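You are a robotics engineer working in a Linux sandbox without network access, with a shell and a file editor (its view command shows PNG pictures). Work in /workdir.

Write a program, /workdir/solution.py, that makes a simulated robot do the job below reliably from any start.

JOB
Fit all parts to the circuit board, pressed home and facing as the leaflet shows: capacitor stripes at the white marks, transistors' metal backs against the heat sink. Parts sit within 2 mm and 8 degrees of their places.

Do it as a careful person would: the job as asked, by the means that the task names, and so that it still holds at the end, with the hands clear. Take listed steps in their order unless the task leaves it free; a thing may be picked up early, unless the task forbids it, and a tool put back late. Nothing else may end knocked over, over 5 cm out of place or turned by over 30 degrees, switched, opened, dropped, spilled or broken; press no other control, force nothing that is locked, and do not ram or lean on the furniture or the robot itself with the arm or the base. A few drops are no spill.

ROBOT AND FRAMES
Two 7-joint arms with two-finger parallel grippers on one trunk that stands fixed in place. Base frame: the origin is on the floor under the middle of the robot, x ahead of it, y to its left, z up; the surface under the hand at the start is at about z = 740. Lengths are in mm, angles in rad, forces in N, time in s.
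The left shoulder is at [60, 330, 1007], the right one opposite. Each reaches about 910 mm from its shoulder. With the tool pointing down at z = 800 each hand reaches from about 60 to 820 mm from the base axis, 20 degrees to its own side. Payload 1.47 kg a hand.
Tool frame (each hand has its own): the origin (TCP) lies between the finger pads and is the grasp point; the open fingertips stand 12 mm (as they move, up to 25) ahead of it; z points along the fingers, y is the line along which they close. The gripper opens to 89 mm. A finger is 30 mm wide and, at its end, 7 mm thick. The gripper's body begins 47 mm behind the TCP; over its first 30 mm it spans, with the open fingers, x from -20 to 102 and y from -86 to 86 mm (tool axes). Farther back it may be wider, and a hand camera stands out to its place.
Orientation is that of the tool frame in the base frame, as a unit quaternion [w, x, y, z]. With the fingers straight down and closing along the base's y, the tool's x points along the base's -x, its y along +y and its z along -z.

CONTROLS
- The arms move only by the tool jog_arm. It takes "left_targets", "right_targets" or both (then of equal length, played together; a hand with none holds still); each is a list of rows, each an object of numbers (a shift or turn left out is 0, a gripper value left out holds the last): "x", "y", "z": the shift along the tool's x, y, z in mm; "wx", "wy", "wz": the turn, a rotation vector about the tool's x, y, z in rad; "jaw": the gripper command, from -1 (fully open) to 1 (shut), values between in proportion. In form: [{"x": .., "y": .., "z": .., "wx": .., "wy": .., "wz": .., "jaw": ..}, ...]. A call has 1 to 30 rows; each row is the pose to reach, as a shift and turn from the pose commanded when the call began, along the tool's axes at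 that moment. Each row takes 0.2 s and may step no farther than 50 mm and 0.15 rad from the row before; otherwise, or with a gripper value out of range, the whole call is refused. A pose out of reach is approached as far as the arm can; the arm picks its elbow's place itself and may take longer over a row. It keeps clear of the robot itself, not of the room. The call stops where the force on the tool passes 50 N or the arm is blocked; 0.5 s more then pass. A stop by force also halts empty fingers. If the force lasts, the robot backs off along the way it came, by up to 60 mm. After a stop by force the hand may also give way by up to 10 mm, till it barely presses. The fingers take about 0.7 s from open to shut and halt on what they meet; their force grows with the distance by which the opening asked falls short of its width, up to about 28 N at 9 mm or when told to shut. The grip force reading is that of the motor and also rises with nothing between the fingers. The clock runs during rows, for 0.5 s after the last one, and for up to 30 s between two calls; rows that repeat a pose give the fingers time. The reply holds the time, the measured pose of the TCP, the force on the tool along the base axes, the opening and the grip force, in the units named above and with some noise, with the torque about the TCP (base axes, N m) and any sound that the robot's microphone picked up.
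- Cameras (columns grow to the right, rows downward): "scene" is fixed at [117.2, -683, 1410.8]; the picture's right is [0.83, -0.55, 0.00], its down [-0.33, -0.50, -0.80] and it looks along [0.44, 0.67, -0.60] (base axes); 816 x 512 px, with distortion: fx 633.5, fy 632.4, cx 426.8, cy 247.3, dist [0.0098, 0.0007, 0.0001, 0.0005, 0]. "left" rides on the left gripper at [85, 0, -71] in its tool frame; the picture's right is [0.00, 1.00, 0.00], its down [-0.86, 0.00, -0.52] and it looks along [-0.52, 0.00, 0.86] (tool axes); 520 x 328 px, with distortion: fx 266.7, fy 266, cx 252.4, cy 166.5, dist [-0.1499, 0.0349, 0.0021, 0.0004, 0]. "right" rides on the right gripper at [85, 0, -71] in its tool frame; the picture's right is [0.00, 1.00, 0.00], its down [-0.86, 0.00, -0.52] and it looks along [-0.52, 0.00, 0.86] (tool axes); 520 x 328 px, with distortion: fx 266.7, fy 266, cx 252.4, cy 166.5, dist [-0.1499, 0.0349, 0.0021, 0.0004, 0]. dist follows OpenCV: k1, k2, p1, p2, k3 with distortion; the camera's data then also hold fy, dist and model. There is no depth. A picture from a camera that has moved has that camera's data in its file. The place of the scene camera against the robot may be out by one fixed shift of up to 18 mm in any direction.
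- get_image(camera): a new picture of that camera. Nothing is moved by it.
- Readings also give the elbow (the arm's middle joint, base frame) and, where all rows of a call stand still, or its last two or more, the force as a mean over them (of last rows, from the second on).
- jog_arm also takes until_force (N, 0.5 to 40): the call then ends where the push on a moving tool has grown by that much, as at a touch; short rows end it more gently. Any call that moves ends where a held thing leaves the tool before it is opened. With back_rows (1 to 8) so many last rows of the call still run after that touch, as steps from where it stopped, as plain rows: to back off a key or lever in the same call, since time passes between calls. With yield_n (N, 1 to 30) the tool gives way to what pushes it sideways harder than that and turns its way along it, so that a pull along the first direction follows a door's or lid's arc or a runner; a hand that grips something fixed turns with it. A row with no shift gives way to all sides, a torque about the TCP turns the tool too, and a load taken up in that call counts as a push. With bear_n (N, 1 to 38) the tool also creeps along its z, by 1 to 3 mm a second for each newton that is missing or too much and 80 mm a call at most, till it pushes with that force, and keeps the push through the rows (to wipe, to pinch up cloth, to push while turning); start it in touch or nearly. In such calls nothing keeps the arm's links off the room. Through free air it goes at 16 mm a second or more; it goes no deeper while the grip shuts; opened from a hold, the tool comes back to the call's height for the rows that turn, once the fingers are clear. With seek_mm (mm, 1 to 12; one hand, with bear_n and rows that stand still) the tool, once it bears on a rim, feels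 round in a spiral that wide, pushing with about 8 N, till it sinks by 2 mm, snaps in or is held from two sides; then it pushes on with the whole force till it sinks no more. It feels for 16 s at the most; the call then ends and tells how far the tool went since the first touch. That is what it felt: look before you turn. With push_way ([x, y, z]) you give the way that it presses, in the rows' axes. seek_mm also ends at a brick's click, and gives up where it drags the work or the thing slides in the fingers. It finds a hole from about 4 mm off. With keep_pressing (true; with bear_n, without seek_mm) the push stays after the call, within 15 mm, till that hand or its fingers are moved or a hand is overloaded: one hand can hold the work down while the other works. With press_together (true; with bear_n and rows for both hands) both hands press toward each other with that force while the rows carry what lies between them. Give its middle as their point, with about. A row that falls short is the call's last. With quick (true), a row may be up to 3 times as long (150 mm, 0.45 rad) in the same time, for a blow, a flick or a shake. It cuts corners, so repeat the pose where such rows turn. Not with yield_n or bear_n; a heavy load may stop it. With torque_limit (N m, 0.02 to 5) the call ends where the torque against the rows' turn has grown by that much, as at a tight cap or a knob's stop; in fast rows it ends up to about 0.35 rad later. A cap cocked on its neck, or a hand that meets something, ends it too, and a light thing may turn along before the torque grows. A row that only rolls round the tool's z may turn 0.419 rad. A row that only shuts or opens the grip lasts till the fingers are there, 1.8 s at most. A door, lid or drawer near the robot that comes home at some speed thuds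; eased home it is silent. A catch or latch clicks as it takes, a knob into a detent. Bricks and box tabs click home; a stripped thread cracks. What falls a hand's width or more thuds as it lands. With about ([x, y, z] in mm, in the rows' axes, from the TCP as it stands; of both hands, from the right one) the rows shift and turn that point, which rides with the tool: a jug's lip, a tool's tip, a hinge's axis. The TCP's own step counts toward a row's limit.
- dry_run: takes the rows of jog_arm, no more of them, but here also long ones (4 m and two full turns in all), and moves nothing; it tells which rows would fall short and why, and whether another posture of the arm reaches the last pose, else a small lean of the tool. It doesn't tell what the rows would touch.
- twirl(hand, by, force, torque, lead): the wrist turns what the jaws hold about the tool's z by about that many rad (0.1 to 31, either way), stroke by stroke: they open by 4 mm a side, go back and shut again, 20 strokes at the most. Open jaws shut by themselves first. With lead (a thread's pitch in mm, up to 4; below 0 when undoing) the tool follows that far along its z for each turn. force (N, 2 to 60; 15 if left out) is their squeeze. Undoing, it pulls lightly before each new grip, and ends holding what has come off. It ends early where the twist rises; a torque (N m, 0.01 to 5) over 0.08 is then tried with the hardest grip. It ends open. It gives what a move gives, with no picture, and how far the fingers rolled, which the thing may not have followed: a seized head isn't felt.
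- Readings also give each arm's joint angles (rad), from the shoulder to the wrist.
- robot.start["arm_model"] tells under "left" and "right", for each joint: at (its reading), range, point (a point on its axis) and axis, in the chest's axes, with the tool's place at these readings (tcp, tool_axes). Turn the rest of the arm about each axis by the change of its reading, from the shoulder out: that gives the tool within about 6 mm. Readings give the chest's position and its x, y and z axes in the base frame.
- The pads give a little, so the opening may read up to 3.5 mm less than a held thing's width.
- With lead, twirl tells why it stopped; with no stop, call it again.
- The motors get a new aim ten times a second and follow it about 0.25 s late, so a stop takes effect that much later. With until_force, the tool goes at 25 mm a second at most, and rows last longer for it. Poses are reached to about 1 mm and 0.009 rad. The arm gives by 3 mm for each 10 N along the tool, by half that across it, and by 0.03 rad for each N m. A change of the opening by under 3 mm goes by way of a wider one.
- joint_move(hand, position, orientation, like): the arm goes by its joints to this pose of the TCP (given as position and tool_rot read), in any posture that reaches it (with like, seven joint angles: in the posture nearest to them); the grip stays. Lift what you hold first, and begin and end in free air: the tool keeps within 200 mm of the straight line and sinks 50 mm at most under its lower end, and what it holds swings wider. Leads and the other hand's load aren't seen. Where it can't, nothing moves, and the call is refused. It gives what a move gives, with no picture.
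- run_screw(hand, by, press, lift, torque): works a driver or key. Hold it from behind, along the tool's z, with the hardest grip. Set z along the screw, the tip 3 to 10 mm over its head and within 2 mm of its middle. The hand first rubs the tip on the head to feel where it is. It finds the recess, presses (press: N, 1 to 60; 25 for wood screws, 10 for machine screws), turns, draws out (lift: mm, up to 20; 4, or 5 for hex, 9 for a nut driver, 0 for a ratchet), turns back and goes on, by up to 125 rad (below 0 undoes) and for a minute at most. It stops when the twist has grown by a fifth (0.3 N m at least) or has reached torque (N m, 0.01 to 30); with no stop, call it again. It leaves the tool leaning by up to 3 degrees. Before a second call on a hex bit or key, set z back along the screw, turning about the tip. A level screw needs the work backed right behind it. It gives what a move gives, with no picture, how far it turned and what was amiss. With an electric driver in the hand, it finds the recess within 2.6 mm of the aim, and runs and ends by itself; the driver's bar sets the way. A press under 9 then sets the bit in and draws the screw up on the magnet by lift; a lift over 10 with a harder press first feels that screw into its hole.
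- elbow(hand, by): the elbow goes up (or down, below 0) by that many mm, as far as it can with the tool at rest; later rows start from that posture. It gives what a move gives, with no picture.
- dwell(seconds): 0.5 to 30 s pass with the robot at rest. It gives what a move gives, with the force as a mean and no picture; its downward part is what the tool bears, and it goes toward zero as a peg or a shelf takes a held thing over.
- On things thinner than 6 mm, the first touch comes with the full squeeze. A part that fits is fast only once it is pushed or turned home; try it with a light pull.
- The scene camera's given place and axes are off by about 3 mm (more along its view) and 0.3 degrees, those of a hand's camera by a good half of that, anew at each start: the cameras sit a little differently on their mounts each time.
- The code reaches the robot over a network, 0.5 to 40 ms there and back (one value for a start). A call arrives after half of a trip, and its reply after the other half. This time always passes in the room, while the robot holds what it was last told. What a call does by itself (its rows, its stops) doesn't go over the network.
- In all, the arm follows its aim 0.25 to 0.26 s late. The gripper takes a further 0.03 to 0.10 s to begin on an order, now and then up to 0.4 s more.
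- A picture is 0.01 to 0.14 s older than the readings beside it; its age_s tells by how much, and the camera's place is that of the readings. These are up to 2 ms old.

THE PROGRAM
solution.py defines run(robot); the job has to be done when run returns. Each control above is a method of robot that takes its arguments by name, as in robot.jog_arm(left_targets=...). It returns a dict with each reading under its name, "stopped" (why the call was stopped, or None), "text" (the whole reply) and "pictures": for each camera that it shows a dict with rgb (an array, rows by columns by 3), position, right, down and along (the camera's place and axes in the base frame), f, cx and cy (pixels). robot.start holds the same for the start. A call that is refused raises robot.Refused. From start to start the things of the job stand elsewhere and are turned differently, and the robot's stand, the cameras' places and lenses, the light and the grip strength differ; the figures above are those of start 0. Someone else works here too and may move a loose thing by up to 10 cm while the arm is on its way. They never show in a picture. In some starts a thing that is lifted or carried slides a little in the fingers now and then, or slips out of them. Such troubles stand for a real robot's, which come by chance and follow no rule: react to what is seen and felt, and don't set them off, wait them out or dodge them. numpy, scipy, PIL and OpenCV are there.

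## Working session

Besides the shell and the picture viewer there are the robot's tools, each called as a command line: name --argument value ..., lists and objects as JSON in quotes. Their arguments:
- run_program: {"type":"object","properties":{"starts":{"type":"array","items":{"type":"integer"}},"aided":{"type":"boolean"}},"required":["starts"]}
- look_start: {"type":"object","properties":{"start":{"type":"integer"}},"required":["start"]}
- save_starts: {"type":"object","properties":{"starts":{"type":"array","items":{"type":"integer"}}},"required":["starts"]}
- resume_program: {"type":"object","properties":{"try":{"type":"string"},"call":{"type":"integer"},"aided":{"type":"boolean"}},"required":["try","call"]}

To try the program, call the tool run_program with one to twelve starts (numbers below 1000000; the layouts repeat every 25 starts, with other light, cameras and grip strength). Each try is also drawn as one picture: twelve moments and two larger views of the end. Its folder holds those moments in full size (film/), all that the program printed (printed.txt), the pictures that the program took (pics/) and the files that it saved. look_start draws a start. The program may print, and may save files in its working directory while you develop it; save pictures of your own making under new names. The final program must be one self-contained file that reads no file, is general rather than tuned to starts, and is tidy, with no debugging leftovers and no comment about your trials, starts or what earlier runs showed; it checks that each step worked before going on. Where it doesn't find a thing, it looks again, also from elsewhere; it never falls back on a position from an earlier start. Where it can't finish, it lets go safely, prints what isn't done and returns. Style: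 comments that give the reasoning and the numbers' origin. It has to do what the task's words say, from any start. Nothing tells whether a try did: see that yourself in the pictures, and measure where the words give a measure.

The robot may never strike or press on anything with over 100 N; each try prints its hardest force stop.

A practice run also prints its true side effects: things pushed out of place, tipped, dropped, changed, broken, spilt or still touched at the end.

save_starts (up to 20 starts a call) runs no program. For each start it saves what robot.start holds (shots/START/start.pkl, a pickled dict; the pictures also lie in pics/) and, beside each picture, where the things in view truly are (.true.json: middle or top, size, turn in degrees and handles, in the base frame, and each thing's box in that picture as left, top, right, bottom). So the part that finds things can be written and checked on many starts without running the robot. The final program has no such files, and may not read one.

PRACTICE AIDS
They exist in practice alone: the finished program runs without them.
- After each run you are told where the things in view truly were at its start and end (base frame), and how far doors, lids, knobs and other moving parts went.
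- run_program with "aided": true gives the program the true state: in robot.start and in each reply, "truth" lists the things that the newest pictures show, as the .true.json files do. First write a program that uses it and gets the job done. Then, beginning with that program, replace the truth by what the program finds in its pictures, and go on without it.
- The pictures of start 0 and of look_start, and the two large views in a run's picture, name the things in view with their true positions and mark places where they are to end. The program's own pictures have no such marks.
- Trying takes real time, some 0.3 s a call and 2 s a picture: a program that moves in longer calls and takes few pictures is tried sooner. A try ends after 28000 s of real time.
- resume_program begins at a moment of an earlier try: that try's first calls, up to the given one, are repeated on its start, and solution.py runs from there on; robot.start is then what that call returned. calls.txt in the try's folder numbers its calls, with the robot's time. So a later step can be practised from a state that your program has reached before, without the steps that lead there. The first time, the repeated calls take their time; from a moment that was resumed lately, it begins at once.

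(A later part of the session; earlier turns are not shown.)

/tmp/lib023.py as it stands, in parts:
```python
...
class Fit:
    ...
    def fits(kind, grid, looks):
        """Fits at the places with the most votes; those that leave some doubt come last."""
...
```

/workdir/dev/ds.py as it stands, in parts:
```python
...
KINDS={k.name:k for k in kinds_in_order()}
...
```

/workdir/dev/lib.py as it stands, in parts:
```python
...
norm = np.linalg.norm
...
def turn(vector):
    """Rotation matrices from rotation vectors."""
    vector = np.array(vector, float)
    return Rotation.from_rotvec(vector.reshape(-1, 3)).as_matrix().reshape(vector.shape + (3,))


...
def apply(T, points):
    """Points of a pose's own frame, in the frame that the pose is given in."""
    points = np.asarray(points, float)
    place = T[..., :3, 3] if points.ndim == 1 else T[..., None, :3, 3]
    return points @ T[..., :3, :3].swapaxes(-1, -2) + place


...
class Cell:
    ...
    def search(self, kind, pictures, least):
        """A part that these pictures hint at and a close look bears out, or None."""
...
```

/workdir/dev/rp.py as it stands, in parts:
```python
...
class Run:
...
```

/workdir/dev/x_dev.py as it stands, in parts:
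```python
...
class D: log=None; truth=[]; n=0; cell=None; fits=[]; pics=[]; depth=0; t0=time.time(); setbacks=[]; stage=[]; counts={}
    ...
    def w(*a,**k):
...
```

```bash
cd /workdir; cat dev/x_dev.py; awk '{print}' runs/026_start106/log.txt | grep -n "" | sed -n 1,5p; grep -n "t=6[3-9][0-9]\|^ *6[3-9][0-9]\." runs/026_start106/log.txt | head -80 | cut -c1-220
```

```text
# ===== development logging =====
import pickle,time,traceback,os,sys
np.set_printoptions(suppress=True,precision=2,linewidth=200)
NAMES={'power transistor':'transistor','heat sink':'heat sink','capacitor':'capacitor','relay':'relay','choke coil':'choke','screw terminal':'terminal','yellow blade fuse':'yellow fuse','orange blade fuse':'orange fuse','logic card':'logic card'}
class D: log=None; truth=[]; n=0; cell=None; fits=[]; pics=[]; depth=0; t0=time.time(); setbacks=[]; stage=[]; counts={}
import resource
D.mem=0
def L(*a):
    m=resource.getrusage(0).ru_maxrss//1024
    if m>D.mem+40: D.mem=m; a=a+(f'MEM{m}',)
    print(f"{D.cell.readings['time_s']:6.0f}",' '*len(D.stage),*a,file=D.log,flush=True)
def terr(kind,T):
    c=(kind.corners.max(0)+kind.corners.min(0))/2; b=D.cell.right.base[:3,3]
    b0=np.r_[np.round((b[:2]-[45,11])/50)*50+[45,11],770.]
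    ts=[t for t in D.truth if NAMES.get(t['name'])==kind.name]
    if not ts: return ''
    t=min(ts,key=lambda t:norm(apply(T,c)+b0-t['centre'])); best=None
    for W in kind.ways:
        R=(T@W)[:3,:3]@turn(-np.pi/2*Z)
        e=(np.degrees(np.arctan2(R[1,0],R[0,0]))-t['yaw']+180)%360-180,np.degrees(np.arccos(np.clip(R[2,2],-1,1)))-t['tilt']
        if best is None or abs(e[0])<abs(best[0]): best=e
    return f"ERR{(apply(T,c)+b0-t['centre']).round(1)} yaw{best[0]:.0f} tilt{best[1]:.0f}({t['tilt']})"
def fs(f): return f"q{f.quality:.2f} c{f.colour:.2f}{f.colours.round(1)} o{f.outline:.2f} lead{min(9999,getattr(f,'lead',0)):.0f}"
def dp(kind,A,B): return f"d{(apply(A,kind.middle)-apply(B,kind.middle)).round(1)} {np.degrees(angle(inv(A)@B)):.1f}deg"
def wrap(owner,name,before=None,after=None):
    g=globals(); f=getattr(owner,name) if owner else g[name]
    def w(*a,**k):
        if before: L(name,before(*a,**k))
        D.stage.append(name); D.counts[name]=D.counts.get(name,0)+1
        try: r=f(*a,**k)
        except Setback as e:
            if not hasattr(e,'seen'): e.seen=1; L('SETBACK',e); D.setbacks.append(f"{D.now}@{D.cell.readings['time_s']:.0f} {name}: {e}")
            raise
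        finally: D.stage.pop()
        if after:
            s=after(r,*a,**k)
            if s: L('=',name,s)
        return r
    setattr(owner,name,w) if owner else g.__setitem__(name,w)
D.now='survey'
def save_state(cell,tag):
    st=cell.robot.start
    with open('states.pkl','ab') as f: pickle.dump(dict(tag=tag,n=D.n,arms={a.side:(a.base,a.mount,a.balance,a.parked) for a in cell.arms},leaflet=cell.leaflet,unexplored=cell.unexplored,
        parts=[(p.kind.name,p.pose,p.home) for p in cell.parts],start={'arm_model':st['arm_model'],'chest axes':st['chest axes'],'chest position':st['chest position'],'pictures':{'scene':{'position':st['pictures']['scene']['position']}}},readings={k:v for k,v in cell.readings.items() if k not in('pictures','truth','arm_model')}),f)
def _fill(cell,kind,home):
    r=_fill2(cell,kind,home); save_state(cell,D.now); return r+f" call {D.n}"
def _fill2(cell,kind,home): D.now=f"{kind.name}{[id(h) for h in kind.homes].index(id(home))+1}"; return f"######## {D.now} cpu {time.process_time():.0f} real {time.time()-D.t0:.0f}"
def gdesc(g): return f"w{g.width:.1f} cost{g.cost:.1f} z{g.pose[:3,2].round(1)} y{g.pose[:3,1].round(1)} tip{apply(g.pose,tip(g.width)*Z).round(1)}"
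wrap(None,'fill',_fill)
wrap(Cell,'survey'); wrap(Cell,'look_at',lambda c,p,l:f"{p.kind.name} {p.middle.round()} z{p.pose[:3,2]}")
wrap(Cell,'next_part'); wrap(Cell,'search',lambda c,k,p,l:f'{k.name} {len(p)} pictures {l}'); wrap(Cell,'take_stock',None,lambda r,c,p:' '.join(['MISSING']+[k.name for k in c.kinds if len(k.homes)>sum(x.kind is k for x in c.parts)])); wrap(Plan,'best_pick'); wrap(Cell,'overview',lambda c,a,*s:a.side)
wrap(None,'find_leaflet',None,lambda r,p:f"{r[0][:3,3].round()} {r[1]:.2f}")
wrap(None,'locate',None,lambda r,k,*a,**kw:None if 'find_parts' in D.stage else 'none' if r is None else f"{k.name} {fs(r)} {dp(k,r.pose,kw['seeds'][0])} {terr(k,r.pose)}")
_FP=find_parts
def find_parts(*a,**k):
    g=_FP(*a,**k)
    while True:
        D.stage.append('find_parts')
        try: x=next(g,None)
        finally: D.stage.pop()
        if x is None: return
        L('found',f"{x.kind.name} {x.middle.round()} {terr(x.kind,x.pose)}"); yield x
_R=refine
def refine(kind,T,views,*a,**k):
    r=_R(kind,T,views,*a,**k)
    if D.stage[-1:]==['check_fitted']: L('there',fs(Fit(kind,*r)),dp(kind,r[0],T))
    return r
wrap(None,'pick_up',lambda a,p,g:f"{a.side} {gdesc(g)} lean{np.degrees(lean(p.pose@g.pose)):.0f}")
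wrap(None,'pull_free')
def _bm(r,*a):
    fx=[(t['centre'][:2],t['yaw']) for t in D.truth if 'fixt' in t['name']]; m=norm(apply(r[0],RING_POINTS)-RING_POINTS,axis=1).max()
    if m>2 and r[1]>0.25: D.setbacks.append(f"BOARD@{D.cell.readings['time_s']:.0f}{r[0][:2,3]}")
    return f"{r[0][:2,3]} {np.degrees(r[0][1,0]):.2f}deg m{m:.1f} v{r[1]:.2f} {D.stage[-1]} {fx}"
wrap(None,'board_movement',None,_bm)
wrap(None,'still_there',None,lambda r,*a:f"{r} {fs(D.lastfit)}")
wrap(None,'close_on',None,lambda r,a,T,w:f"width {a.width} of {w} off {(inv(T)@a.tool)[:3,3].round(1)}")
wrap(None,'inspect',lambda a:a.side,lambda r,a:terr(a.held.kind,a.tool@a.grip))
wrap(None,'fit_in_hand',None,lambda r,k,g,l,w,v:f"{fs(r)} {dp(k,r.pose,g)} w{w:.1f} y{r.pose[1,:3]}")
wrap(None,'hand_over',lambda a,g,P:f"from {a.side} {gdesc(g)} at {P[:3,3].round()}")
wrap(None,'press_home',lambda a,g:f"{a.side} lean{np.degrees(lean(g@inv(a.grip))):.0f}",lambda r,a,g:f"{r} {(inv(g)@a.tool@a.grip)[:3,3].round(1)} {np.degrees(angle(inv(g)@a.tool@a.grip)):.1f}deg")
for n in ('let_go','lay_down','recover','check_fitted','press_on'): wrap(None,n,lambda *a,**k:'')
_F=Fit.__init__
def _fi(s,*a): _F(s,*a); D.lastfit=s
Fit.__init__=_fi
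_V=View.__init__
def _vi(s,picture,*a,**k): _V(s,picture,*a,**k); s.made=(picture.n,a,k)
View.__init__=_vi
_B=best_fit
def best_fit(kind,T,views,*a,**k):
    r=_B(kind,T,views,*a,**k)
    if 'find_parts' not in D.stage:
        with open('fits.pkl','ab') as f: pickle.dump(dict(kind=kind.name,now=D.now,stage=list(D.stage),t=D.cell.readings['time_s'],seed=(a[0][0] if len(a[0]) else T[0]),views=[v.made for v in views],pose=r.pose,text=fs(r),widths=[a.width for a in D.cell.arms],truth=D.truth),f)
    return r
def _photo(self):
    r=D.cell.robot.get_image(camera=self.side); D.n+=1; p=Picture(r['pictures'][self.side],self); p.n=D.n
    old=[t for t in D.truth if not any(u['name']==t['name'] and (norm(np.subtract(u['centre'],t['centre']))<12) for u in r.get('truth',[]))]
    D.truth=(old if D.now=='survey' else [])+list(r.get('truth',[]))
    with open('pics.pkl','ab') as f: pickle.dump(dict(n=D.n,side=self.side,shot={k:v for k,v in p.shot.items() if k!='rgb'},hands=p.hands,tool=self.tool,base=self.base,mount=self.mount,balance=self.balance,stage=list(D.stage),now=D.now,truth=r.get('truth',[])),f)
    return p
Arm.photograph=_photo
_C=Cell.command
LIMIT=3600; REAL=5400
def _cmd(self,name,**k):
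    if self.readings['time_s']>LIMIT or time.time()-D.t0>REAL: raise RuntimeError('too long')
    try: r=_C(self,name,**k)
    except NoWay as e: L('REFUSED',name,str(e)[:170],*([getattr(self,k['hand']).joints,np.array(k['like']),bool(getattr(self,k['hand']).held)] if 'like' in k else [])); raise
    except Setback:
        D.n+=1; r=self.readings; L(f"#{D.n}",name,'DROP',[g.round() for g in self.gone.values()],[a.width for a in self.arms],str(r['stopped'])[:60]); raise
    except self.robot.Refused as e: L('REFUSED',name,str(e)[:170],*([getattr(self,k['hand']).joints,np.array(k['like']),bool(getattr(self,k['hand']).held)] if 'like' in k else [])); raise
    D.n+=1; s='left' if 'left_targets' in k or k.get('hand')=='left' else 'right'
    if name=='joint_move' and abs(np.array(r[s+'_joint angles'])-k['like']).max()>0.4: L('POSTURE',s,np.array(r[s+'_joint angles']),np.array(k['like'])); D.setbacks.append('POSTURE')
    heard=[l for l in r['text'].split('\n') if 'heard' in l]
    if r['stopped'] or heard or D.stage[-1:] in(['press_home'],['press_on']) or 'bear_n' in k:
        a=getattr(self,s); L(f"#{D.n}",name,s,'F',r[s+'_force'],*(['M',r[s+'_moment'],k.get('bear_n'),'seek'*('seek_mm' in k)] if 'bear_n' in k else []),'w',a.width,(a.tool@a.grip)[:3,3].round(1) if a.held else a.tool[:3,3].round(1),*heard,str(r['stopped'] or '').replace('the force on the tool changed by as much as was asked; the commanded pose now lies on the row\'s line, as far along as the tool got','FORCE')[:260])
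    return r
Cell.command=_cmd
_I=Cell.__init__
def _ci(s,robot): _I(s,robot); D.cell=s
Cell.__init__=_ci
_run=run
STATE=None
def resumed(robot):
    import base64
    S=pickle.loads(base64.b64decode(STATE)); robot.start={**S['readings'],**S['start']}; D.n=S['n']
    def survey(cell):
        K={k.name:k for k in cell.kinds}; cell.bench=np.r_[BENCH,ROOM]; cell.leaflet=S['leaflet']; cell.unexplored=S['unexplored']
        for a in cell.arms: b,m,a.balance,a.parked=S['arms'][a.side]; a.set_frames(b,m)
        for name,T,home in S['parts']:
            p=Part(K[name],T); cell.parts.append(p)
            if home is not None: p.home=[h for h in K[name].homes if np.allclose(h,home)][0]
    Cell.survey=survey; Cell.follow_board=lambda *a:None
    global fill; f=fill; left=[STOP_AFTER]
    def fill(cell,kind,home):
        if any(p.home is home for p in cell.parts) or left[0]<=0: return None
        left[0]-=1; return f(cell,kind,home)
def run(robot):
    D.log=open('log.txt','w')
    if STATE: resumed(robot)
    try: _run(robot)
    except Exception: print(traceback.format_exc()[-900:]); print(traceback.format_exc(),file=D.log,flush=True)
    import resource
    print('sim',round(D.cell.readings['time_s']),'real',round(time.time()-D.t0),'cpu',round(time.process_time()),'MB',resource.getrusage(0).ru_maxrss//1024,'calls',D.n,'insp',D.counts.get('inspect'),'|',' | '.join(D.setbacks)[:900])
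1:    22   overview right MEM153
2:    61   overview left
3:    81   = find_leaflet [224.  54. -30.] 3.54 MEM196
4:    81    found heat sink [ 65. 250.  11.] ERR[-0.1 -0.1 -1. ] yaw0 tilt0(0)
5:    81    found capacitor [ 131. -424.  -17.] ERR[-0.8 -1.  -0.3] yaw-0 tilt-1(90)
```

```bash
cd /workdir; awk '$1>=395 && $1<=760' runs/026_start106/log.txt | cut -c1-230
```

```text
   398    = still_there True q1.49 c1.28[1.3] o0.52 lead0
   403    = close_on width 16.1 of 17.0 off [ 0.3 -1.3 -0.3]
   407   inspect left
   423    = fit_in_hand q1.91 c1.31[1.9 0.4 0.3 1. ] o0.67 lead493 d[ 0.1 -1.2 -0.4] 9.5deg w16.4 y[-0.  1.  0.]
   423   = inspect ERR[ 0.1 -0.3  0.6] yaw-0 tilt1(134)
   423   hand_over from left w5.0 cost3.7 z[ 0. -0. -1.] y[-1. -0.  0.] tip[ 0.  -0.  17.5] at [ 40. 263.  89.]
   438    = close_on width 5.0 of 5.0 off [ 0.5 -0.2  0.5]
   438    let_go 
   445   inspect right
   459    = fit_in_hand q1.08 c0.70[1.6 0.6 0.4 0.4] o0.38 lead116 d[ 1.2 -0.1 -1.5] 2.6deg w5.3 y[-1.  0.  0.]
   459   = inspect ERR[-0.  -1.3  1. ] yaw1 tilt-2(48)
   459   press_home right lean3
   462    #284 joint_move right F [-0.5, 0.5, 1.1] w 5.0 [ -40.1 -220.8   99.6] 
   465    #285 joint_move DROP [array([ 39., -18.,  10.])] [88.5, 0.0] None
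   465    SETBACK it slipped out of the fingers
   465   recover 
   476    search transistor 4 pictures 0.9
   476     found transistor [ 54. -20.   2.] ERR[-0.1  0.1  0.1] yaw-1 tilt-2(90)
   476     look_at transistor [ 54. -20.   2.] z[1.   0.   0.03]
   485      = locate transistor q1.81 c1.75[1.7 1.5 1.9] o0.63 lead362 d[0.8 0.1 1.2] 2.2deg ERR[0.7 0.1 1.4] yaw0 tilt-1(90)
   485   pick_up left w16.0 cost6.4 z[1. 0. 0.] y[-0.  1.  0.] tip[ 0.9  0.  -5. ] lean1
   492    = still_there True q1.34 c1.41[1.4] o0.47 lead0
   498    = close_on width 15.9 of 16.0 off [-0.4  0.7 -1. ]
   501   inspect left
   516    = fit_in_hand q1.50 c0.94[1.9 0.7 0.2 0.4] o0.53 lead529 d[0.8 0.9 0.4] 1.6deg w16.2 y[-0.    1.   -0.01]
   516   = inspect ERR[-0.3  0.7 -0.7] yaw0 tilt-2(70)
   516   hand_over from left w5.0 cost3.7 z[ 0. -0. -1.] y[1. 0. 0.] tip[ 0.  -0.  17.5] at [  37. -185.   86.]
   526    = close_on width 5.3 of 5.0 off [ 0.6  0.3 -0.1]
   526    let_go 
   532   inspect right
   547    = fit_in_hand q0.98 c0.57[2.  0.4 0.2 0.2] o0.35 lead45 d[-1.2  0.1 -0.3] 11.0deg w5.6 y[ 1. -0.  0.]
   547   = inspect ERR[-1.5  0.5  0.9] yaw-5 tilt11(37)
   547   press_home right lean11
   550    #339 joint_move right F [-0.6, -0.6, -0.4] w 5.3 [ 36.9 -97.7  56. ] 
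   552    #340 joint_move right F [-0.5, -0.2, 0.6] w 5.3 [ 37.9 -18.4  52.5] 
   554    #341 jog_arm right F [-0.1, -0.1, 0.7] w 4.8 [ 37.4 -17.   13.8] 
   555    #342 jog_arm right F [-0.7, 0.5, 0.1] w 4.8 [ 38.2 -18.5  10.9] 
   556    #343 jog_arm right F [-0.1, -0.2, -0.6] w 4.8 [ 38.6 -18.5   9.7] stopped in row 3 (right hand): FORCE
   574    #344 jog_arm right F [-8.2, 5.8, 7.2] M [0.28, 0.37, -0.13] 12 seek w 5.1 [ 40.2 -18.5   2.8] 
   576    #345 jog_arm right F [0.0, 1.2, 8.5] M [0.05, -0.03, -0.02] 11  w 4.6 [ 38.9 -18.6   1.5] 
   578    #346 jog_arm right F [-1.5, -0.4, 17.1] M [0.11, 0.04, -0.03] 18  w 4.6 [ 39.2 -18.9   0.2] 
   580    #347 jog_arm right F [0.1, -2.1, 23.3] M [0.13, 0.01, -0.01] 25  w 4.6 [ 39.2 -18.8  -1.8] 
   582    #348 jog_arm right F [2.1, 1.4, 22.6] M [0.07, -0.09, 0.0] 32  w 4.6 [ 38.9 -18.5 -13.3] 
   583    #349 jog_arm right F [0.0, 1.2, 0.5] w 4.6 [ 38.9 -18.5 -13.1] stopped in row 4 (right hand): FORCE
   585    #350 jog_arm right F [-1.0, -1.5, 0.1] w 4.6 [ 38.2 -19.3 -12.8] stopped in row 6 (right hand): FORCE
   585   = press_home True [ -0.2  -1.3 -12.8] 1.7deg
   585   let_go 
   589   recover 
   589    look_at transistor [ 39. -18.   1.] z[ 0.01 -0.03  1.  ]
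   598     = locate transistor q1.73 c1.54[2.1 0.6 2.2] o0.61 lead201 d[ 0.2 -2.3 14.4] 7.3deg ERR[-0.3  0.3  0.5] yaw0 tilt1(8)
   598   press_on 
   600    #360 joint_move right F [0.9, 0.1, 0.1] w 88.8 [ 35.2 -21.9 102. ] 
   602    #361 jog_arm right F [0.3, 0.0, 0.0] w 0.0 [ 35.7 -21.9 102. ] 
   604    #362 jog_arm right F [0.4, 0.5, -0.7] w 0.0 [ 35.2 -23.5  57.1] 
   606    #363 jog_arm right F [-0.4, 0.3, 0.5] w 0.0 [ 36.2 -22.   50.8] stopped in row 6 (right hand): FORCE
   608    #364 jog_arm right F [-0.9, 1.7, 8.8] M [0.07, -0.03, 0.05] 11  w 0.0 [ 35.9 -19.5  49.3] 
   610    #365 jog_arm right F [-2.5, 0.1, 15.9] M [0.02, 0.0, 0.02] 18  w 0.0 [ 36.1 -19.4  48.7] 
   611    #366 jog_arm right F [-1.4, -0.4, 25.1] M [-0.01, -0.06, -0.03] 25  w 0.0 [ 35.9 -19.5  48.5] 
   613    #367 jog_arm right F [-0.5, -1.4, 32.0] M [-0.05, -0.05, 0.01] 32  w 0.0 [ 35.7 -19.6  48.4] 
   614    #368 jog_arm right F [-0.1, 0.7, -0.7] w 0.0 [ 28.7 -23.3  80.3] 
   614   pick_up left w5.0 cost0.7 z[ 0. -0. -1.] y[1. 0. 0.] tip[ 0.  -0.   8.5] lean9
   623    = still_there True q1.29 c1.03[1.] o0.45 lead0
   628    = close_on width 5.3 of 5.0 off [ 0.1  0.6 -0.4]
   630     #376 jog_arm left F [0.3, -0.2, 0.1] w 5.3 [ 39.8 -18.5   1.4] stopped in row 3 (left hand): FORCE
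   635     #380 jog_arm left F [-1.0, 0.1, -6.5] w 4.6 [ 39.5 -18.6   2. ] stopped in row 3 (left hand): FORCE
   635     let_go 
   641     SETBACK it could not be lifted
   641   recover 
   641    look_at transistor [ 40. -18.  15.] z[0.   0.01 1.  ]
   654     = locate transistor q1.63 c1.43[0.9 0.6 2.3] o0.57 lead210 d[-0.1  1.8  0.3] 6.7deg ERR[-0.  -0.4  0.4] yaw2 tilt-0(7)
   654   press_on 
   660    #391 joint_move right F [-1.2, -1.6, 0.3] w 89.0 [ 36.3 -16.2 102.5] 
   662    #392 jog_arm right F [0.0, 0.6, 0.0] w 0.0 [ 36.3 -16.2 102.4] 
   664    #393 jog_arm right F [-0.4, -0.1, 0.8] w 0.0 [ 36.3 -14.9  56. ] 
   666    #394 jog_arm right F [-0.9, 0.3, -0.1] w 0.0 [ 36.4 -15.2  51.2] stopped in row 6 (right hand): FORCE
   668    #395 jog_arm right F [-2.7, -1.8, 11.1] M [-0.14, 0.03, 0.01] 11  w 0.0 [ 36.7 -15.4  50.2] 
   669    #396 jog_arm right F [-1.1, -1.1, 16.0] M [-0.06, -0.06, -0.02] 18  w 0.0 [ 36.1 -17.6  48.7] 
   671    #397 jog_arm right F [0.4, -0.1, 23.0] M [0.05, -0.08, 0.0] 25  w 0.0 [ 35.7 -18.   48.5] 
   673    #398 jog_arm right F [-0.8, -0.4, 32.1] M [-0.04, -0.11, -0.07] 32  w 0.0 [ 35.8 -18.   48.4] 
   674    #399 jog_arm right F [-0.2, 0.1, -0.2] w 0.0 [ 29.  -22.2  78.2] 
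   674   pick_up left w5.0 cost3.7 z[ 0. -0. -1.] y[1. 0. 0.] tip[ 0.  -0.   8.5] lean7
   682    = still_there True q1.28 c1.24[1.2] o0.45 lead0
   688    = close_on width 5.0 of 5.0 off [-1.5 -0.3 -0.4]
   689     #407 jog_arm left F [0.7, -0.2, -3.0] w 5.0 [ 39.4 -17.1   1.1] stopped in row 3 (left hand): FORCE
   696   inspect left
   697    #413 joint_move DROP [array([  31., -144.,   -9.])] [0.3, 0.0] stopped (left hand): the held thing left the tool; the comma
   697    SETBACK it slipped out of the fingers
   697   recover 
   712    search transistor 4 pictures 0.9
   712     found transistor [ 46. -46.  20.] ERR[ 0.  -0.3  0.4] yaw-0 tilt3(1)
   712     look_at transistor [ 46. -46.  20.] z[-0.07 -0.01  1.  ]
   721      = locate transistor q1.42 c1.13[2.  0.7 0.3] o0.50 lead250 d[0.9 0.2 0.3] 1.0deg ERR[ 0.9 -0.1  0.7] yaw-1 tilt3(1)
   721   pick_up left w5.0 cost0.7 z[ 0. -0. -1.] y[-1. -0.  0.] tip[ 0.  -0.   8.5] lean4
   728    = still_there True q1.02 c1.58[1.6] o0.36 lead0
   734    = close_on width 5.3 of 5.0 off [-0.3  1.3  0.4]
   736     #437 jog_arm left F [-6.1, 3.5, 7.1] w 5.3 [ 47.2 -45.9  11.3] heard: pop stopped in row 3 (left hand): FORCE
   742   inspect left
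   758    = fit_in_hand q1.32 c0.85[1.8 0.4 0.7 0.4] o0.46 lead188 d[-1.4  1.4  0. ] 6.5deg w5.0 y[-1.  0. -0.]
   758   = inspect ERR[ 0.3 -0.3  1.4] yaw-2 tilt-4(36)
   758   press_home left lean7
   760    #454 joint_move left F [0.1, 0.5, 0.3] w 4.7 [ 30.  -10.9 118. ] 
```

```bash
cd /workdir; ls runs/026_start106 | head -20; grep -n "" runs/026_start106/calls.txt | sed -n 385,405p | cut -c1-400
```

```text
calls.txt
film
film.png
fits.pkl
log.txt
pics
pics.pkl
printed.txt
solution.py
states.pkl
385:385 648.2 s joint_move
386:386 648.2 s get_image
387:387 649.9 s joint_move
388:388 650.0 s get_image
389:389 654.4 s joint_move
390:390 654.4 s get_image
391:391 660.2 s joint_move
392:392 661.5 s jog_arm
393:393 664.1 s jog_arm
394:394 665.9 s jog_arm
395:395 667.6 s jog_arm
396:396 669.3 s jog_arm
397:397 671.1 s jog_arm
398:398 672.8 s jog_arm
399:399 674.2 s jog_arm
400:400 677.9 s joint_move
401:401 678.8 s jog_arm
402:402 682.3 s joint_move
403:403 682.3 s get_image
404:404 685.1 s jog_arm
405:405 686.8 s jog_arm
```

```bash
cd /workdir; cat dev/exp.py; cat dev/res.py; cat dev/build.py; grep -n "def difference" -A12 src/*.py; ls dev
```

```text
# exp.py x_file.py run[,run] : builds solution.py for an experiment that starts from the stored surveys
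import sys,os,glob,pickle,base64
sys.path.insert(0,'/workdir/dev')
from res import items
SS={}
for run in sys.argv[2].split(','):
    for d in glob.glob(f'/workdir/runs/{run}_start*'):
        if os.path.exists(d+'/states.pkl'): SS[int(d.split('start')[1])]=next(items(d+'/states.pkl'))
os.system(f'python3 /workdir/dev/build.py x_dev.py x_exp.py {sys.argv[1]}')
open('/workdir/solution.py','a').write(f"STATES={base64.b64encode(pickle.dumps(SS))!r}\n"); print(sorted(SS))
import sys,pickle,base64,os,glob
# res.py TRY tag [count]: builds solution.py for resume_program
def items(f):
    with open(f,'rb') as h:
        while True:
            try: yield pickle.load(h)
            except EOFError: return
if __name__=='__main__':
    S=[s for s in items(f'/workdir/runs/{sys.argv[1]}/states.pkl') if s['tag']==sys.argv[2]][0]
    os.system('python3 /workdir/dev/build.py x_dev.py')
    open('/workdir/solution.py','a').write(f"STATE={base64.b64encode(pickle.dumps(S))!r}\nSTOP_AFTER={int(sys.argv[3]) if len(sys.argv)>3 else 99}\n")
    print('call',S['n'])
import sys,glob
src=''.join(open(f).read() for f in sorted(glob.glob('/workdir/src/m*.py')))
open('/workdir/dev/lib.py','w').write(src)
extra=''.join(open('/workdir/dev/'+f).read() for f in sys.argv[1:])
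open('/workdir/solution.py','w').write(src+extra)
src/m4_fit.py:154:def difference(kind, A, B):
src/m4_fit.py-155-    """How far the part's corners lie apart at most between two poses that look different."""
src/m4_fit.py-156-    return min(norm(apply(A, kind.corners) - apply(B @ W, kind.corners), axis=1).max() for W in kind.ways)
src/m4_fit.py-157-
src/m4_fit.py-158-
src/m4_fit.py-159-def visible_edges(kind, T, view):
src/m4_fit.py-160-    """The rows of kind.edges that show in a view: outlines, and creases of over 20 degrees."""
src/m4_fit.py-161-    eye = view.eye_from(T)
src/m4_fit.py-162-    e = kind.edges
src/m4_fit.py-163-    to = eye - e[:, :3]
src/m4_fit.py-164-    a, b = (to * e[:, 6:9]).sum(1) > 0, (to * e[:, 9:12]).sum(1) > 0
src/m4_fit.py-165-    e = e[(a != b) | (a & b & ((e[:, 6:9] * e[:, 9:12]).sum(1) < 0.94))]
src/m4_fit.py-166-    u, v, depth = view.project(e[:, :3], T)
__pycache__
ba0.py
ba1.py
ba2.py
base0.py
build.py
cam0.py
crops.py
drops.py
ds.py
ed.py
exp.py
extra_016_start1.pkl
extra_016_start14.pkl
extra_016_start17.pkl
extra_016_start18.pkl
extra_016_start22.pkl
extra_016_start8.pkl
fin.py
fits.pkl
gt.pkl
gt.py
gt2.py
ins.py
kin0.py
learn.py
learn2.py
lg.py
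lib.py
mont.py
moved.py
pnp0.py
pr.py
ps.py
res.py
rp.py
sn.py
sock.py
st.py
t1.py
t10.py
t11.py
t2.py
t3.py
t4.py
t5.py
t6.py
t7.py
t8.py
t9.py
t_al.py
t_al2.py
t_al3.py
t_bd.py
t_conf.py
t_dbg.py
t_ev.py
t_fg.py
t_fit.py
t_mem.py
t_mock.py
t_np.py
t_np2.py
t_one.py
t_plan.py
t_re.py
t_ref.py
t_sh.py
t_sh2.py
t_srch.py
t_sur.py
t_sur2.py
t_sur3.py
t_sur4.py
t_sur5.py
tex.py
x_collect.py
x_dev.py
x_e1.py
x_e2.py
x_e3.py
x_exp.py
x_mot.py
x_mot2.py
x_room.py
```

```bash
cd /workdir; cat > /tmp/ih.py <<'E'
import re,glob,sys
rows=[]
for f in sorted(glob.glob('runs/02[2-9]_*/log.txt')):
    now=None; last=None; prev=''
    for l in open(f):
        m=re.search(r'######## (\D+)\d',l)
        if m: now=m.group(1)
        if 'hand_over' in l: prev='H'
        if ' pick_up' in l: prev='P'
        if ' press_home' in l: prev='M'
        m=re.search(r'fit_in_hand q(\S+) .*lead(\S+) d\[(.*?)\] (\S+)deg w(\S+)',l)
        if m: last=(float(m.group(1)),float(m.group(2)),m.group(3),float(m.group(4)),float(m.group(5)))
        m=re.search(r'= inspect ERR\[(.*?)\] yaw(\S+) tilt(\S+)\((\S+)\)',l)
        if m and last:
            rows.append((now,f[5:17],l.split()[0],prev,last,[float(x) for x in m.group(1).split()],float(m.group(2)),float(m.group(3)),m.group(4))); last=None; prev='I'
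import collections
print(len(rows))
for k in sorted({r[0] for r in rows}):
    rs=[r for r in rows if r[0]==k]
    q=sorted(r[4][0] for r in rs)
    print(k,len(rs),'q pct',[q[int(len(q)*p)] for p in (0,.1,.25,.5)],'tilt err>=4:',sum(abs(r[7])>=4 for r in rs),'>=6',sum(abs(r[7])>=6 for r in rs))
for r in rows:
    if abs(r[7])>=5: print(r)
E
python3 /tmp/ih.py
```

```text
702
capacitor 130 q pct [1.19, 1.28, 1.38, 1.46] tilt err>=4: 0 >=6 0
choke 42 q pct [1.0, 1.2, 1.28, 1.39] tilt err>=4: 1 >=6 1
heat sink 32 q pct [1.12, 1.28, 1.45, 1.57] tilt err>=4: 0 >=6 0
logic card 36 q pct [1.28, 1.42, 1.56, 1.74] tilt err>=4: 1 >=6 1
orange fuse 72 q pct [0.87, 1.2, 1.31, 1.41] tilt err>=4: 3 >=6 1
relay 47 q pct [1.14, 1.25, 1.38, 1.48] tilt err>=4: 0 >=6 0
terminal 94 q pct [1.08, 1.35, 1.43, 1.56] tilt err>=4: 0 >=6 0
transistor 179 q pct [0.88, 1.02, 1.17, 1.34] tilt err>=4: 17 >=6 1
yellow fuse 70 q pct [1.04, 1.19, 1.28, 1.38] tilt err>=4: 2 >=6 0
('orange fuse', '022_start47/', '322', 'P', (0.87, 824.0, ' 0.2  0.9 -2.3', 11.1, 31.6), [-1.9, -1.6, 0.2], -6.0, -14.0, '102')
('yellow fuse', '023_start48/', '169', 'H', (1.25, 232.0, '-1.5  0.4 -1.7', 8.2, 7.5), [-1.2, 0.9, 0.9], 2.0, 5.0, '60')
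('logic card', '023_start5/l', '394', 'P', (1.28, 523.0, ' 1.6  0.1 -0.9', 0.2, 2.1), [-0.8, 4.3, 4.0], -0.0, -6.0, '49')
('transistor', '024_start100', '258', 'P', (1.28, 255.0, ' 1.4  0.  -0.4', 3.9, 5.3), [-0.2, -0.7, 1.0], 1.0, -5.0, '44')
('transistor', '024_start104', '122', 'P', (1.28, 203.0, ' 1.4  1.5 -3.3', 6.5, 5.1), [-0.6, -1.4, 3.0], 1.0, -5.0, '36')
('yellow fuse', '024_start110', '1670', 'P', (1.04, 453.0, '-1.1  0.3 -0. ', 0.7, 29.6), [-0.4, 1.0, 0.2], 0.0, -5.0, '131')
('orange fuse', '024_start111', '2117', 'P', (1.21, 678.0, '-0.9  0.5  0.7', 0.7, 29.5), [-1.1, -2.8, 0.2], 0.0, -5.0, '130')
('choke', '024_start112', '1081', 'H', (1.0, 213.0, ' 2.7  1.1 -1.3', 1.1, 24.3), [1.2, 0.4, 0.4], 1.0, -9.0, '173')
('transistor', '024_start124', '321', 'P', (1.14, 210.0, ' 0.5  0.  -1.1', 3.9, 5.2), [1.4, 0.8, -0.2], -0.0, 5.0, '39')
('transistor', '026_start103', '222', 'P', (1.47, 294.0, ' 0.6  0.3 -0.7', 7.3, 5.3), [0.1, 0.2, 1.2], 4.0, 5.0, '45')
('transistor', '026_start106', '547', 'H', (0.98, 45.0, '-1.2  0.1 -0.3', 11.0, 5.6), [-1.5, 0.5, 0.9], -5.0, 11.0, '37')
('transistor', '026_start116', '318', 'P', (1.25, 75.0, ' 0.7 -0.2 -2.3', 8.1, 5.1), [0.5, -0.8, 1.3], 1.0, -5.0, '41')
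```

```bash
cd /workdir; cat dev/rp.py; echo ------; cat dev/t_al3.py | head -50; echo -----; sed -n 170,330p src/m4_fit.py
```

```text
# replays the fits of a run: Run('012_start18').fits, .views(f), .sheet([...])
from ds import *
from res import items
from PIL import Image
import lib
class Run:
    def __init__(s,name):
        s.name=name; s.dir='/workdir/runs/'+name; s.P={p['n']:p for p in items(s.dir+'/pics.pkl')}; s.fits=list(items(s.dir+'/fits.pkl')); s.c={}
        s.last={p['side']:p for p in s.P.values()}
        files=sorted(glob.glob(s.dir+'/pics/*.png'),key=lambda f:int(f.split('/')[-1].split('_')[0])); s.files={int(f.split('/')[-1].split('_')[0]):f for f in files}
        s.files=dict(zip(sorted(s.P),[s.files[n] for n in sorted(s.files) if n>0]))
    def pic(s,n):
        if n not in s.c:
            x=s.P[n]; a=A(); l=s.last[x['side']]; a.side=x['side']; a.base,a.mount,a.balance=l['base'],l['mount'],l['balance']
            p=Picture.__new__(Picture); p.arm=a; p.shot=x['shot']; p.rgb=np.array(Image.open(s.files[n]).convert('RGB')); p.hands=x['hands']; p.tool=x['tool']; p.n=n
            axes=Rotation.from_matrix(np.c_[p.shot["right"],p.shot["down"],p.shot["along"]]); p.reported=pose(axes.as_matrix(),p.shot['position']); s.c[n]=p
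        return s.c[n]
    def views(s,f): return [View(s.pic(n),*a,**k) for n,a,k in f['views']]
    def rows(s,fs,n=200,T=None,raw=False):
        out=[]
        for f in fs:
            V=s.views(f); k=KINDS[f['kind']]; P=f['pose'] if T is None else T
            if 'inspect' in f['stage']: V=refine(k,P,V,(2,2))[1]
            ims=[overlay(k,P,v,n,e) for e in ((False,True) if raw else (True,)) for v in V]
            ims+=[np.zeros((n,n,3),np.uint8)]*((8 if raw else 4)-len(ims)); r=np.hstack(ims).copy()
            cv2.putText(r,f"{s.name[4:]} {f['now']} {f['t']:.0f} {f['text'][:11]}",(2,12),0,0.42,(255,255,255),1); out.append(r)
        return out
def save(rows,cols=1,f='/tmp/o.png'):
    rows=list(rows)+[np.zeros_like(rows[0])]*(-len(rows)%cols)
    Image.fromarray(np.vstack([np.hstack(rows[i:i+cols]) for i in range(0,len(rows),cols)])).save(f)
if __name__=='__main__':
    # rp.py run t1,t2,.. [size] [raw]
    r=Run(sys.argv[1]); ts=[float(t) for t in sys.argv[2].split(',')]
    save(r.rows([f for f in r.fits if any(abs(f['t']-t)<1.5 for t in ts) and f['now'].startswith(f['kind'])],int(sys.argv[3]) if len(sys.argv)>3 else 260,raw=len(sys.argv)>4))
------
from rp import *
import multiprocessing as mp, lib
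def one(name):
    r=Run(name); out=[]; seen={}
    for i,f in enumerate(r.fits):
        if 'inspect' not in f['stage']: continue
        seen[f['kind']]=seen.get(f['kind'],0)+1
        if seen[f['kind']]>(12 if f['kind']=='transistor' else 2): continue
        k=KINDS[f['kind']]; side=r.P[f['views'][0][0]]['side']; w=f['widths'][side=='right']; res=[]
        for mode in (0,1):
            if mode:
                ps=[r.pic(v[0]) for v in f['views'][1:]]; p0=ps[0].reported[:3,3].copy()
                k.radius<50 and align(ps,[v[1][3] for v in f["views"][1:]],w,placed(f["seed"],k.boxes)); off=ps[0].reported[:3,3]-p0
            V=r.views(f); lib.RANDOM=np.random.default_rng(i); fit=fit_in_hand(k,f['seed'],80*(k.name=='transistor'),w+GIVE,V)
            res.append((fit.quality,fit.score,fit.lead,norm((fit.views[1].camera-V[1].camera)[:3,3]),fit.pose))
        out.append((name,f['t'],k.name,norm(off),[x[:4] for x in res],difference(k,res[0][4],res[1][4]))); r.c.clear()
    return out
if __name__=='__main__':
    with mp.Pool(2) as P: R=sum(P.map(one,[f'017_start{s}' for s in sys.argv[1:]],1),[])
    for n in KINDS:
        x=[o for o in R if o[2]==n]
        if x: A=np.array([o[4] for o in x]); A[...,2]=np.minimum(A[...,2],999); print(f'{n:12s}',len(x),'off',np.round(np.mean([o[3] for o in x]),1),'q,score,lead,drift',A.mean(0).round(2).tolist(),'minq',A[...,0].min(0).round(2).tolist())
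    for o in R:
        if o[5]>3 or o[4][1][0]<0.9 or o[4][1][0]<o[4][0][0]-0.25: print(o[0][4:],o[1],o[2],round(o[3],1),np.round(o[4],1).tolist(),round(o[5],1))
    print(sorted((round(o[4][1][1]),round(o[4][1][0],2),o[2],o[0][9:],o[1]) for o in R)[:25])
-----

def match_edges(edges, T, view, reach):
    """Looks across each edge for a step in colour within reach pixels.

    Returns the points, the way across, how far that way the step lies (mm), how clear it
    is (0 to 1) and the size of a pixel there.
    """
    points = apply(T, edges[:, :3])
    across = unit(np.cross(edges[:, 3:6] @ T[:3, :3].T, points - view.camera[:3, 3]))
    flat = (across @ view.camera[:3, :3])[:, :2]
    n = unit(flat)
    d, line = np.arange(-reach - 1.5, reach + 1.51, 0.5), 0
    for along in (-0.68, 0.68, 0):  # on the heat sink these lie a third of a fin apart, which evens the fins out
        u, v, depth = view.project(edges[:, :3] + along * edges[:, 3:6] * edges[:, 12:], T)
        line += cv2.remap(view.rgb, np.float32(u[:, None] + d * n[:, :1]), np.float32(v[:, None] + d * n[:, 1:]),
                          cv2.INTER_LINEAR, borderMode=cv2.BORDER_REPLICATE) / 3
    step = norm(line[:, 4:] - line[:, :-4], axis=2)
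    contrast = (step / (norm(line[:, 4:] + line[:, :-4], axis=2) / 2 + 60))[:, 1:-1]
    before, here, after = step[:, :-2], step[:, 1:-1], step[:, 2:]
    offset = d[3:-3] + 0.25 * (after - before) / np.maximum(2 * here - before - after, 1e-6)
    clear = contrast ** 2 / (contrast ** 2 + 0.1 ** 2) * (here >= before) * (here > after)
    k = np.arange(len(edges)), (clear * np.exp(-(d[3:-3] / reach) ** 2)).argmax(1)
    size = depth / view.focal * norm(flat, axis=1)
    return points, across, np.clip(offset[k], -reach - 1, reach + 1) * size, clear[k], size


def refine(kind, T, views, reaches=(4, 3, 3, 2, 2, 2), prior=None):
    """Moves a pose till the model's edges lie on the pictures' edges.

    The unknowns are a shift, a turn about the middle, and an offset between the arms' frames,
    which is seen where the holder has turned between pictures. prior(T) may add weighted
    errors that should be 0. Returns the pose and the views, moved by that offset.
    """
    views, drift = [copy.copy(v) for v in views], np.zeros(3)
    for k, reach in enumerate(reaches):
        if k % 3 == 0:
            edges = [visible_edges(kind, T, v) for v in views]
        middle = apply(T, kind.middle)

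        def moved(x):
            return shift(middle + x[:3]) @ pose(turn(x[3:6])) @ shift(-middle) @ T

        H = np.diag([0.3] * 3 + [30.0] * 3 + [1.0] * 3)  # damping; the arms' frames agree to about 1 mm
        g = np.r_[np.zeros(6), -drift]
        for view, e in zip(views, edges):
            if len(e):
                points, across, miss, clear, size = match_edges(e, T, view, reach)
                J = np.c_[across, np.cross(points - middle, across), -across @ view.drift]
                w = 1.5 * e[:, 12] * clear / (1 + (miss / (0.4 * reach * size)) ** 2)
                H += J.T @ (J * w[:, None])
                g += J.T @ (w * miss)
        if prior:
            r = prior(T)
            J = np.array([(prior(moved(1e-4 * e)) - r) / 1e-4 for e in np.eye(9)]).T
            H, g = H + J.T @ J, g - J.T @ r
        x = np.linalg.solve(H, g)
        T, drift = moved(x), drift + x[6:]
        for view in views:
            view.camera = shift(view.drift @ x[6:]) @ view.camera
    return T, views


class Fit:
    """A pose and how well the pictures bear it out.

    colour: the mean log odds over the area in sight. outline: the share of edges that are found.
    quality: over 1 for a part that is there. Black is common in shade, so it is never strong evidence.
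    """

    def __init__(self, kind, T, views):
        self.pose, self.views = T, views
        odds, area, found, length = np.zeros((4, len(views)))
        for i, view in enumerate(views):
            eye = view.eye_from(T)
            w = kind.areas * (unit(eye - kind.points) * kind.normals).sum(1)
            u, v, depth = view.project(kind.points, T)
            at = view.pixel(u, v)
            k = np.flatnonzero((w > 0) & (depth < view.depth.ravel()[at] + 1.5))
            k = k[~kind.hidden(kind.points[k], eye)]
            odds[i], area[i] = view.evidence(kind)[kind.layers[k], at[k]] @ w[k], w[k].sum()
            e = visible_edges(kind, T, view)
            if len(e):
                _, _, miss, clear, size = match_edges(e, T, view, 2)
                found[i], length[i] = e[:, 12] @ (clear * np.exp(-(miss / size / 1.3) ** 2)), e[:, 12].sum()
        self.colours = odds / (area + 20)
        self.colour, self.outline = odds.sum() / (area.sum() + 20), found.sum() / (length.sum() + 10)
        self.quality = self.outline / 0.35 - 0.6 * max(0, (0.6 if kind.stuff == BLACK else 1.3) - self.colour)
        self.score = (odds.sum() + 4 * (found.sum() - 0.3 * length.sum())) / len(views)


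SURE = 80.0  # a pose that leads its lookalikes by this score is beyond doubt


def best_fit(kind, T, views, seeds, doubt, prior=None):
    """The best pose near one of these, or one of its lookalikes; it also tells its lead over the others.

    seeds are poses that are likely as they stand. doubt(T) tells how unlikely poses are of
    themselves, as a share of the part's area.
    """
    fits = []

    def score(S):
        return quick_scores(kind, S, views) - kind.areas.sum() * doubt(S)

    def judge(S, views):
        fit = Fit(kind, S, views)
        fit.score -= kind.areas.sum() * doubt(S[None])[0]
        return fit

    def consider(poses, count):
        starts = []
        for S in poses:
            if len(starts) < count and all(difference(kind, S, other) > 3 for other in starts + [f.pose for f in fits]):
                starts.append(S)
        fits.extend(judge(*refine(kind, S, views, prior=prior)) for S in starts)
        return max(fits, key=lambda f: f.score)

    T = np.concatenate([T, np.reshape(list(seeds) * 3, (-1, 4, 4))])
    consider(climb(kind, T, score, [(60, 3, 0.2), (40, 2.5, 0.15), (30, 2, 0.12), (20, 1.5, 0.1),
                                    (16, 1, 0.07), (12, 1, 0.06), (8, 0.7, 0.04)]), 4)
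    best = consider(seeds, len(seeds))
    best = consider(climb(kind, best.pose @ kind.lookalikes, score, [(24, 1, 0.05), (12, 0.7, 0.04)]), 3)
    # Turned about where it is, the body scores the same, so that pins and marks alone decide.
    alike = best.pose @ kind.lookalikes
    fits += [judge(S, best.views) for S in alike[np.argsort(-score(alike))[:5]]]
    fits.append(judge(*refine(kind, max(fits, key=lambda f: f.score).pose, views, prior=prior)))
    best = max(fits, key=lambda f: f.score)
    best.lead = min([best.score - f.score for f in fits if difference(kind, f.pose, best.pose) > 8] + [np.inf])
    return best


def fit_on_bench(kind, centre, views, spread, seeds=()):
    """Fits a part that rests on the bench near centre."""
    outer = kind.points[kind.few[::3]]

    def doubt(T):
        # Nothing floats, and nothing sinks in but pins, into the foam or the board.
        points = apply(T, outer)
        floor = support(points)
        over = points[..., 2] - floor
        sunk = np.where((outer[:, 2] < 0) & (floor > MAT_TOP), 0, -over).max(1)
        return 0.05 * np.maximum(sunk - 2, 0) + 0.01 * np.maximum(over.min(1) - 3, 0)

    # Most parts rest on a face; some lean on an edge of the tray or of a foam pad.
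    level = (turn(rad(np.arange(0, 90, 10))[:, None] * Z)[:, None] @ CUBE_TURNS).reshape(-1, 3, 3)
    R = np.r_[level, level, level, Rotation.random(600, RANDOM).as_matrix()]
    if kind.radius > 50:  # the heat sink does not stand on end
        R = np.tile(R[abs(R[:, 2, 1]) < 0.3], (3, 1, 1))
    return best_fit(kind, jiggle(kind, pose(R, centre - R @ kind.middle), spread, 0.05), views, seeds, doubt)


def colour_votes(kinds, pictures, boxes):
    """Places above the bench, and for each kind how clearly the pictures show each of its looks there."""
    grid = level_grid((0, 0, 0), np.arange(-220, 320, 4.0), np.arange(-540, 540, 4.0)).reshape(-1, 3)
    grid = np.concatenate([grid + (support(grid) + height)[:, None] * Z for height in (4, 11, 18, 24)])
    totals, count = [np.zeros((len(kind.looks), len(grid))) for kind in kinds], 3  # a few pictures may agree by chance
    for picture in pictures:
        view = View(picture, apply(picture.eye, 300 * Z), np.inf, boxes, zoom=0.9)
        u, v, depth = view.project(grid, np.eye(4))
        at = view.pixel(u, v)
        weight = (1 < depth) * (depth < view.nearest.ravel()[at] + 3) * (330 / np.maximum(depth, 330)) ** 3
```

```bash
cd /workdir/dev; export OMP_NUM_THREADS=1 OPENBLAS_NUM_THREADS=1; cat > t_ih.py <<'E'
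from rp import *
import pickle
from scipy.optimize import least_squares
def truth_axis(r,f):
    k=KINDS[f['kind']]; eq=[]
    for n,a,kw in f['views']:
        T=a[3]; b=r.P[n]['base'][:3,3]; b0=np.r_[np.round((b[:2]-[45,11])/50)*50+[45,11],770.]
        ts=[t for t in r.P[n]['truth'] if t['name']=='power transistor' and norm(apply(T@f['pose'],k.middle)+b0-t['centre'])<15]
        if ts: eq.append((T,ts[0]['tilt'],ts[0]['yaw'],np.array(ts[0]['centre'])-b0))
    if len({round(e[1])*1000+round(e[2]) for e in eq})<3: return None
    def res(x):
        R=turn(x)@f['pose'][:3,:3]; out=[]
        for T,tilt,yaw,c in eq:
            Q=T[:3,:3]@R@turn(-np.pi/2*Z)
            out+=[np.degrees(np.arccos(Q[2,2]))-tilt,((np.degrees(np.arctan2(Q[1,0],Q[0,0]))-yaw+180)%360-180)*norm(Q[:2,0])]
        return out
    s=least_squares(res,np.zeros(3))
    if np.abs(s.fun).max()>2.5: return None
    return turn(s.x)@f['pose'][:3,:3]
if __name__=='__main__':
    out=[]
    for d in sorted(glob.glob('/workdir/runs/02[2-9]_start*')):
        name=d.split('/')[-1]
        if not os.path.exists(d+'/fits.pkl'): continue
        r=Run(name); log=open(d+'/log.txt').read().split('\n'); prevs={}; prev=''
        for l in log:
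            if 'hand_over' in l: prev='H'
            if ' pick_up' in l: prev='P'
            if ' press_home' in l: prev='M'
            if 'fit_in_hand' in l: prevs[int(l.split()[0])]=prev; prev='I'
        for i,f in enumerate(r.fits):
            if 'inspect' in f['stage'] and f['kind']=='transistor':
                R=truth_axis(r,f)
                if R is None: continue
                side=r.P[f['views'][0][0]]['side']; w=f['widths'][side=='right']
                e=[np.degrees(Rotation.from_matrix(R.T@G[:3,:3]).as_rotvec()) for G in (f['seed'],f['pose'])]
                out.append((name,i,round(f['t']),prevs.get(round(f['t']),'?'),w,f['text'],e[0],e[1],R))
    pickle.dump(out,open('/tmp/ih.pkl','wb'))
    np.set_printoptions(precision=1,suppress=True)
    for p in 'PHMI':
        for lo,hi in ((0,8),(8,50)):
            x=[o for o in out if o[3]==p and lo<o[4]<=hi]
            if x: print(p,lo,len(x),'seed med',np.median(np.abs([o[6] for o in x]),0),'90%',np.percentile(np.abs([o[6] for o in x]),90,0),'fit',np.median(np.abs([o[7] for o in x]),0),np.percentile(np.abs([o[7] for o in x]),90,0))
    for o in out:
        if o[4]<8 and (abs(o[6][0])>5 or abs(o[7][0])>4): print(o[0],o[2],o[3],o[4],o[5],o[6],o[7])
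E
python3 t_ih.py
```

```text
Traceback (most recent call last):
  File "/workdir/dev/t_ih.py", line 24, in <module>
    if not os.path.exists(d+'/fits.pkl'): continue
           ^^
NameError: name 'os' is not defined. Did you forget to import 'os'?
```

```bash
cd /workdir/dev; export OMP_NUM_THREADS=1 OPENBLAS_NUM_THREADS=1; sed -i 's/^import pickle$/import pickle,os/' t_ih.py; python3 t_ih.py
```

```text
P 0 78 seed med [0.9 0.3 0.2] 90% [2.2 0.6 0.5] fit [1.7 0.2 0.2] [4.5 0.6 0.3]
P 8 29 seed med [0.3 1.  0.7] 90% [0.9 2.2 6.2] fit [0.4 1.  0.6] [1.  2.  3.1]
H 0 13 seed med [0.4 0.4 0.2] 90% [0.8 1.2 0.5] fit [1.3 0.3 0.2] [3.2 1.  0.3]
H 8 4 seed med [0.2 1.4 0.6] 90% [0.5 1.5 3.5] fit [0.3 0.4 0.3] [0.4 1.5 3.2]
M 0 29 seed med [1.6 0.3 0.2] 90% [4.9 0.8 0.4] fit [1.4 0.3 0.2] [2.4 0.7 0.4]
M 8 6 seed med [0.5 3.9 0.3] 90% [ 1.1 37.5  0.7] fit [0.4 1.2 0.2] [1.2 3.  0.6]
I 0 1 seed med [0.2 0.7 0.2] 90% [0.2 0.7 0.2] fit [1.3 0.8 0.2] [1.3 0.8 0.2]
024_start100 258 P 5.0 q1.28 c0.92[2.  0.5 0.3 0.7] o0.45 lead255 [-1.7  0.3  0.1] [-5.5  0.2 -0.3]
024_start104 122 P 4.8 q1.28 c1.02[1.8 0.7 0.6 0.5] o0.45 lead203 [ 1.2 -0.2 -0.2] [-5.3 -0.2 -0.1]
024_start107 244 P 4.9 q1.30 c0.77[2.  0.4 0.3 0.2] o0.45 lead202 [-1.8  0.1 -0. ] [-4.2  0.2 -0. ]
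024_start110 210 P 4.9 q1.45 c0.82[1.6 0.6 0.3 0.6] o0.51 lead239 [ 0.4 -0.3 -0.1] [-4.4  0.2 -0.1]
024_start110 359 P 4.8 q1.19 c0.70[1.7 0.1 0.6 0.3] o0.42 lead228 [ 1.1 -0.3 -0.2] [-4.4 -0.3 -0.2]
024_start111 215 P 4.6 q1.12 c0.89[2.  0.2 0.7 0.4] o0.39 lead231 [-0.2  0.1 -0. ] [ 4.6  0.2 -0.1]
024_start124 321 P 4.9 q1.14 c0.89[1.9 0.6 0.3 0.6] o0.40 lead210 [1.1 0.3 0.3] [ 5.   0.3 -0.2]
024_start124 371 M 4.9 q0.97 c0.88[1.7 0.9 0.1 0.5] o0.34 lead137 [ 5.2  0.  -0.5] [ 3.9 -0.1 -0.5]
026_start101 396 M 4.7 q1.60 c1.47[1.9 1.2 1.5 0.8] o0.56 lead247 [ 9.4  0.1 -0.1] [-1.7  0.1 -0.1]
026_start102 338 P 4.6 q1.13 c0.76[2.  0.4 0.3 0.3] o0.40 lead148 [-2.1  0.1  0.1] [-4.1  0.1 -0.3]
026_start103 222 P 5.0 q1.47 c1.01[2.2 0.6 0.3 0.9] o0.52 lead294 [ 1.   0.1 -0.3] [-6.3 -0.2  0.2]
026_start106 134 P 4.8 q1.16 c0.53[ 1.9  0.4  0.2 -0.3] o0.42 lead149 [-0.1  0.4 -0.2] [ 4.2  0.1 -0.2]
026_start106 236 P 4.7 q1.43 c0.69[1.8 0.1 0.4 0.3] o0.50 lead223 [-1.6 -0.1 -0.4] [-4.3 -0.   0. ]
026_start106 547 H 5.3 q0.98 c0.57[2.  0.4 0.2 0.2] o0.35 lead45 [-0.5 -1.4  0.2] [-11.5  -1.3   0.2]
026_start106 758 P 4.7 q1.32 c0.85[1.8 0.4 0.7 0.4] o0.46 lead188 [1.5 0.  0.1] [-5.  -0.1  0.2]
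026_start113 190 P 5.2 q0.99 c0.70[ 1.7  0.6 -0.   0.4] o0.35 lead169 [-0.3  0.3  0.2] [4.2 0.3 0.2]
026_start116 129 P 4.9 q0.96 c0.71[1.8 0.2 0.5 0.3] o0.34 lead181 [ 2.2  0.4 -0.1] [-4.8  0.3 -0. ]
026_start116 318 P 4.8 q1.25 c0.87[2.  0.5 0.2 0.6] o0.44 lead75 [ 2.2 -0.3 -0.4] [-5.9 -0.   0.1]
026_start116 350 M 4.8 q1.14 c0.95[1.3 1.1 0.6 0.7] o0.40 lead193 [-7.4  0.4  0.2] [-3.2  0.4  0.1]
```

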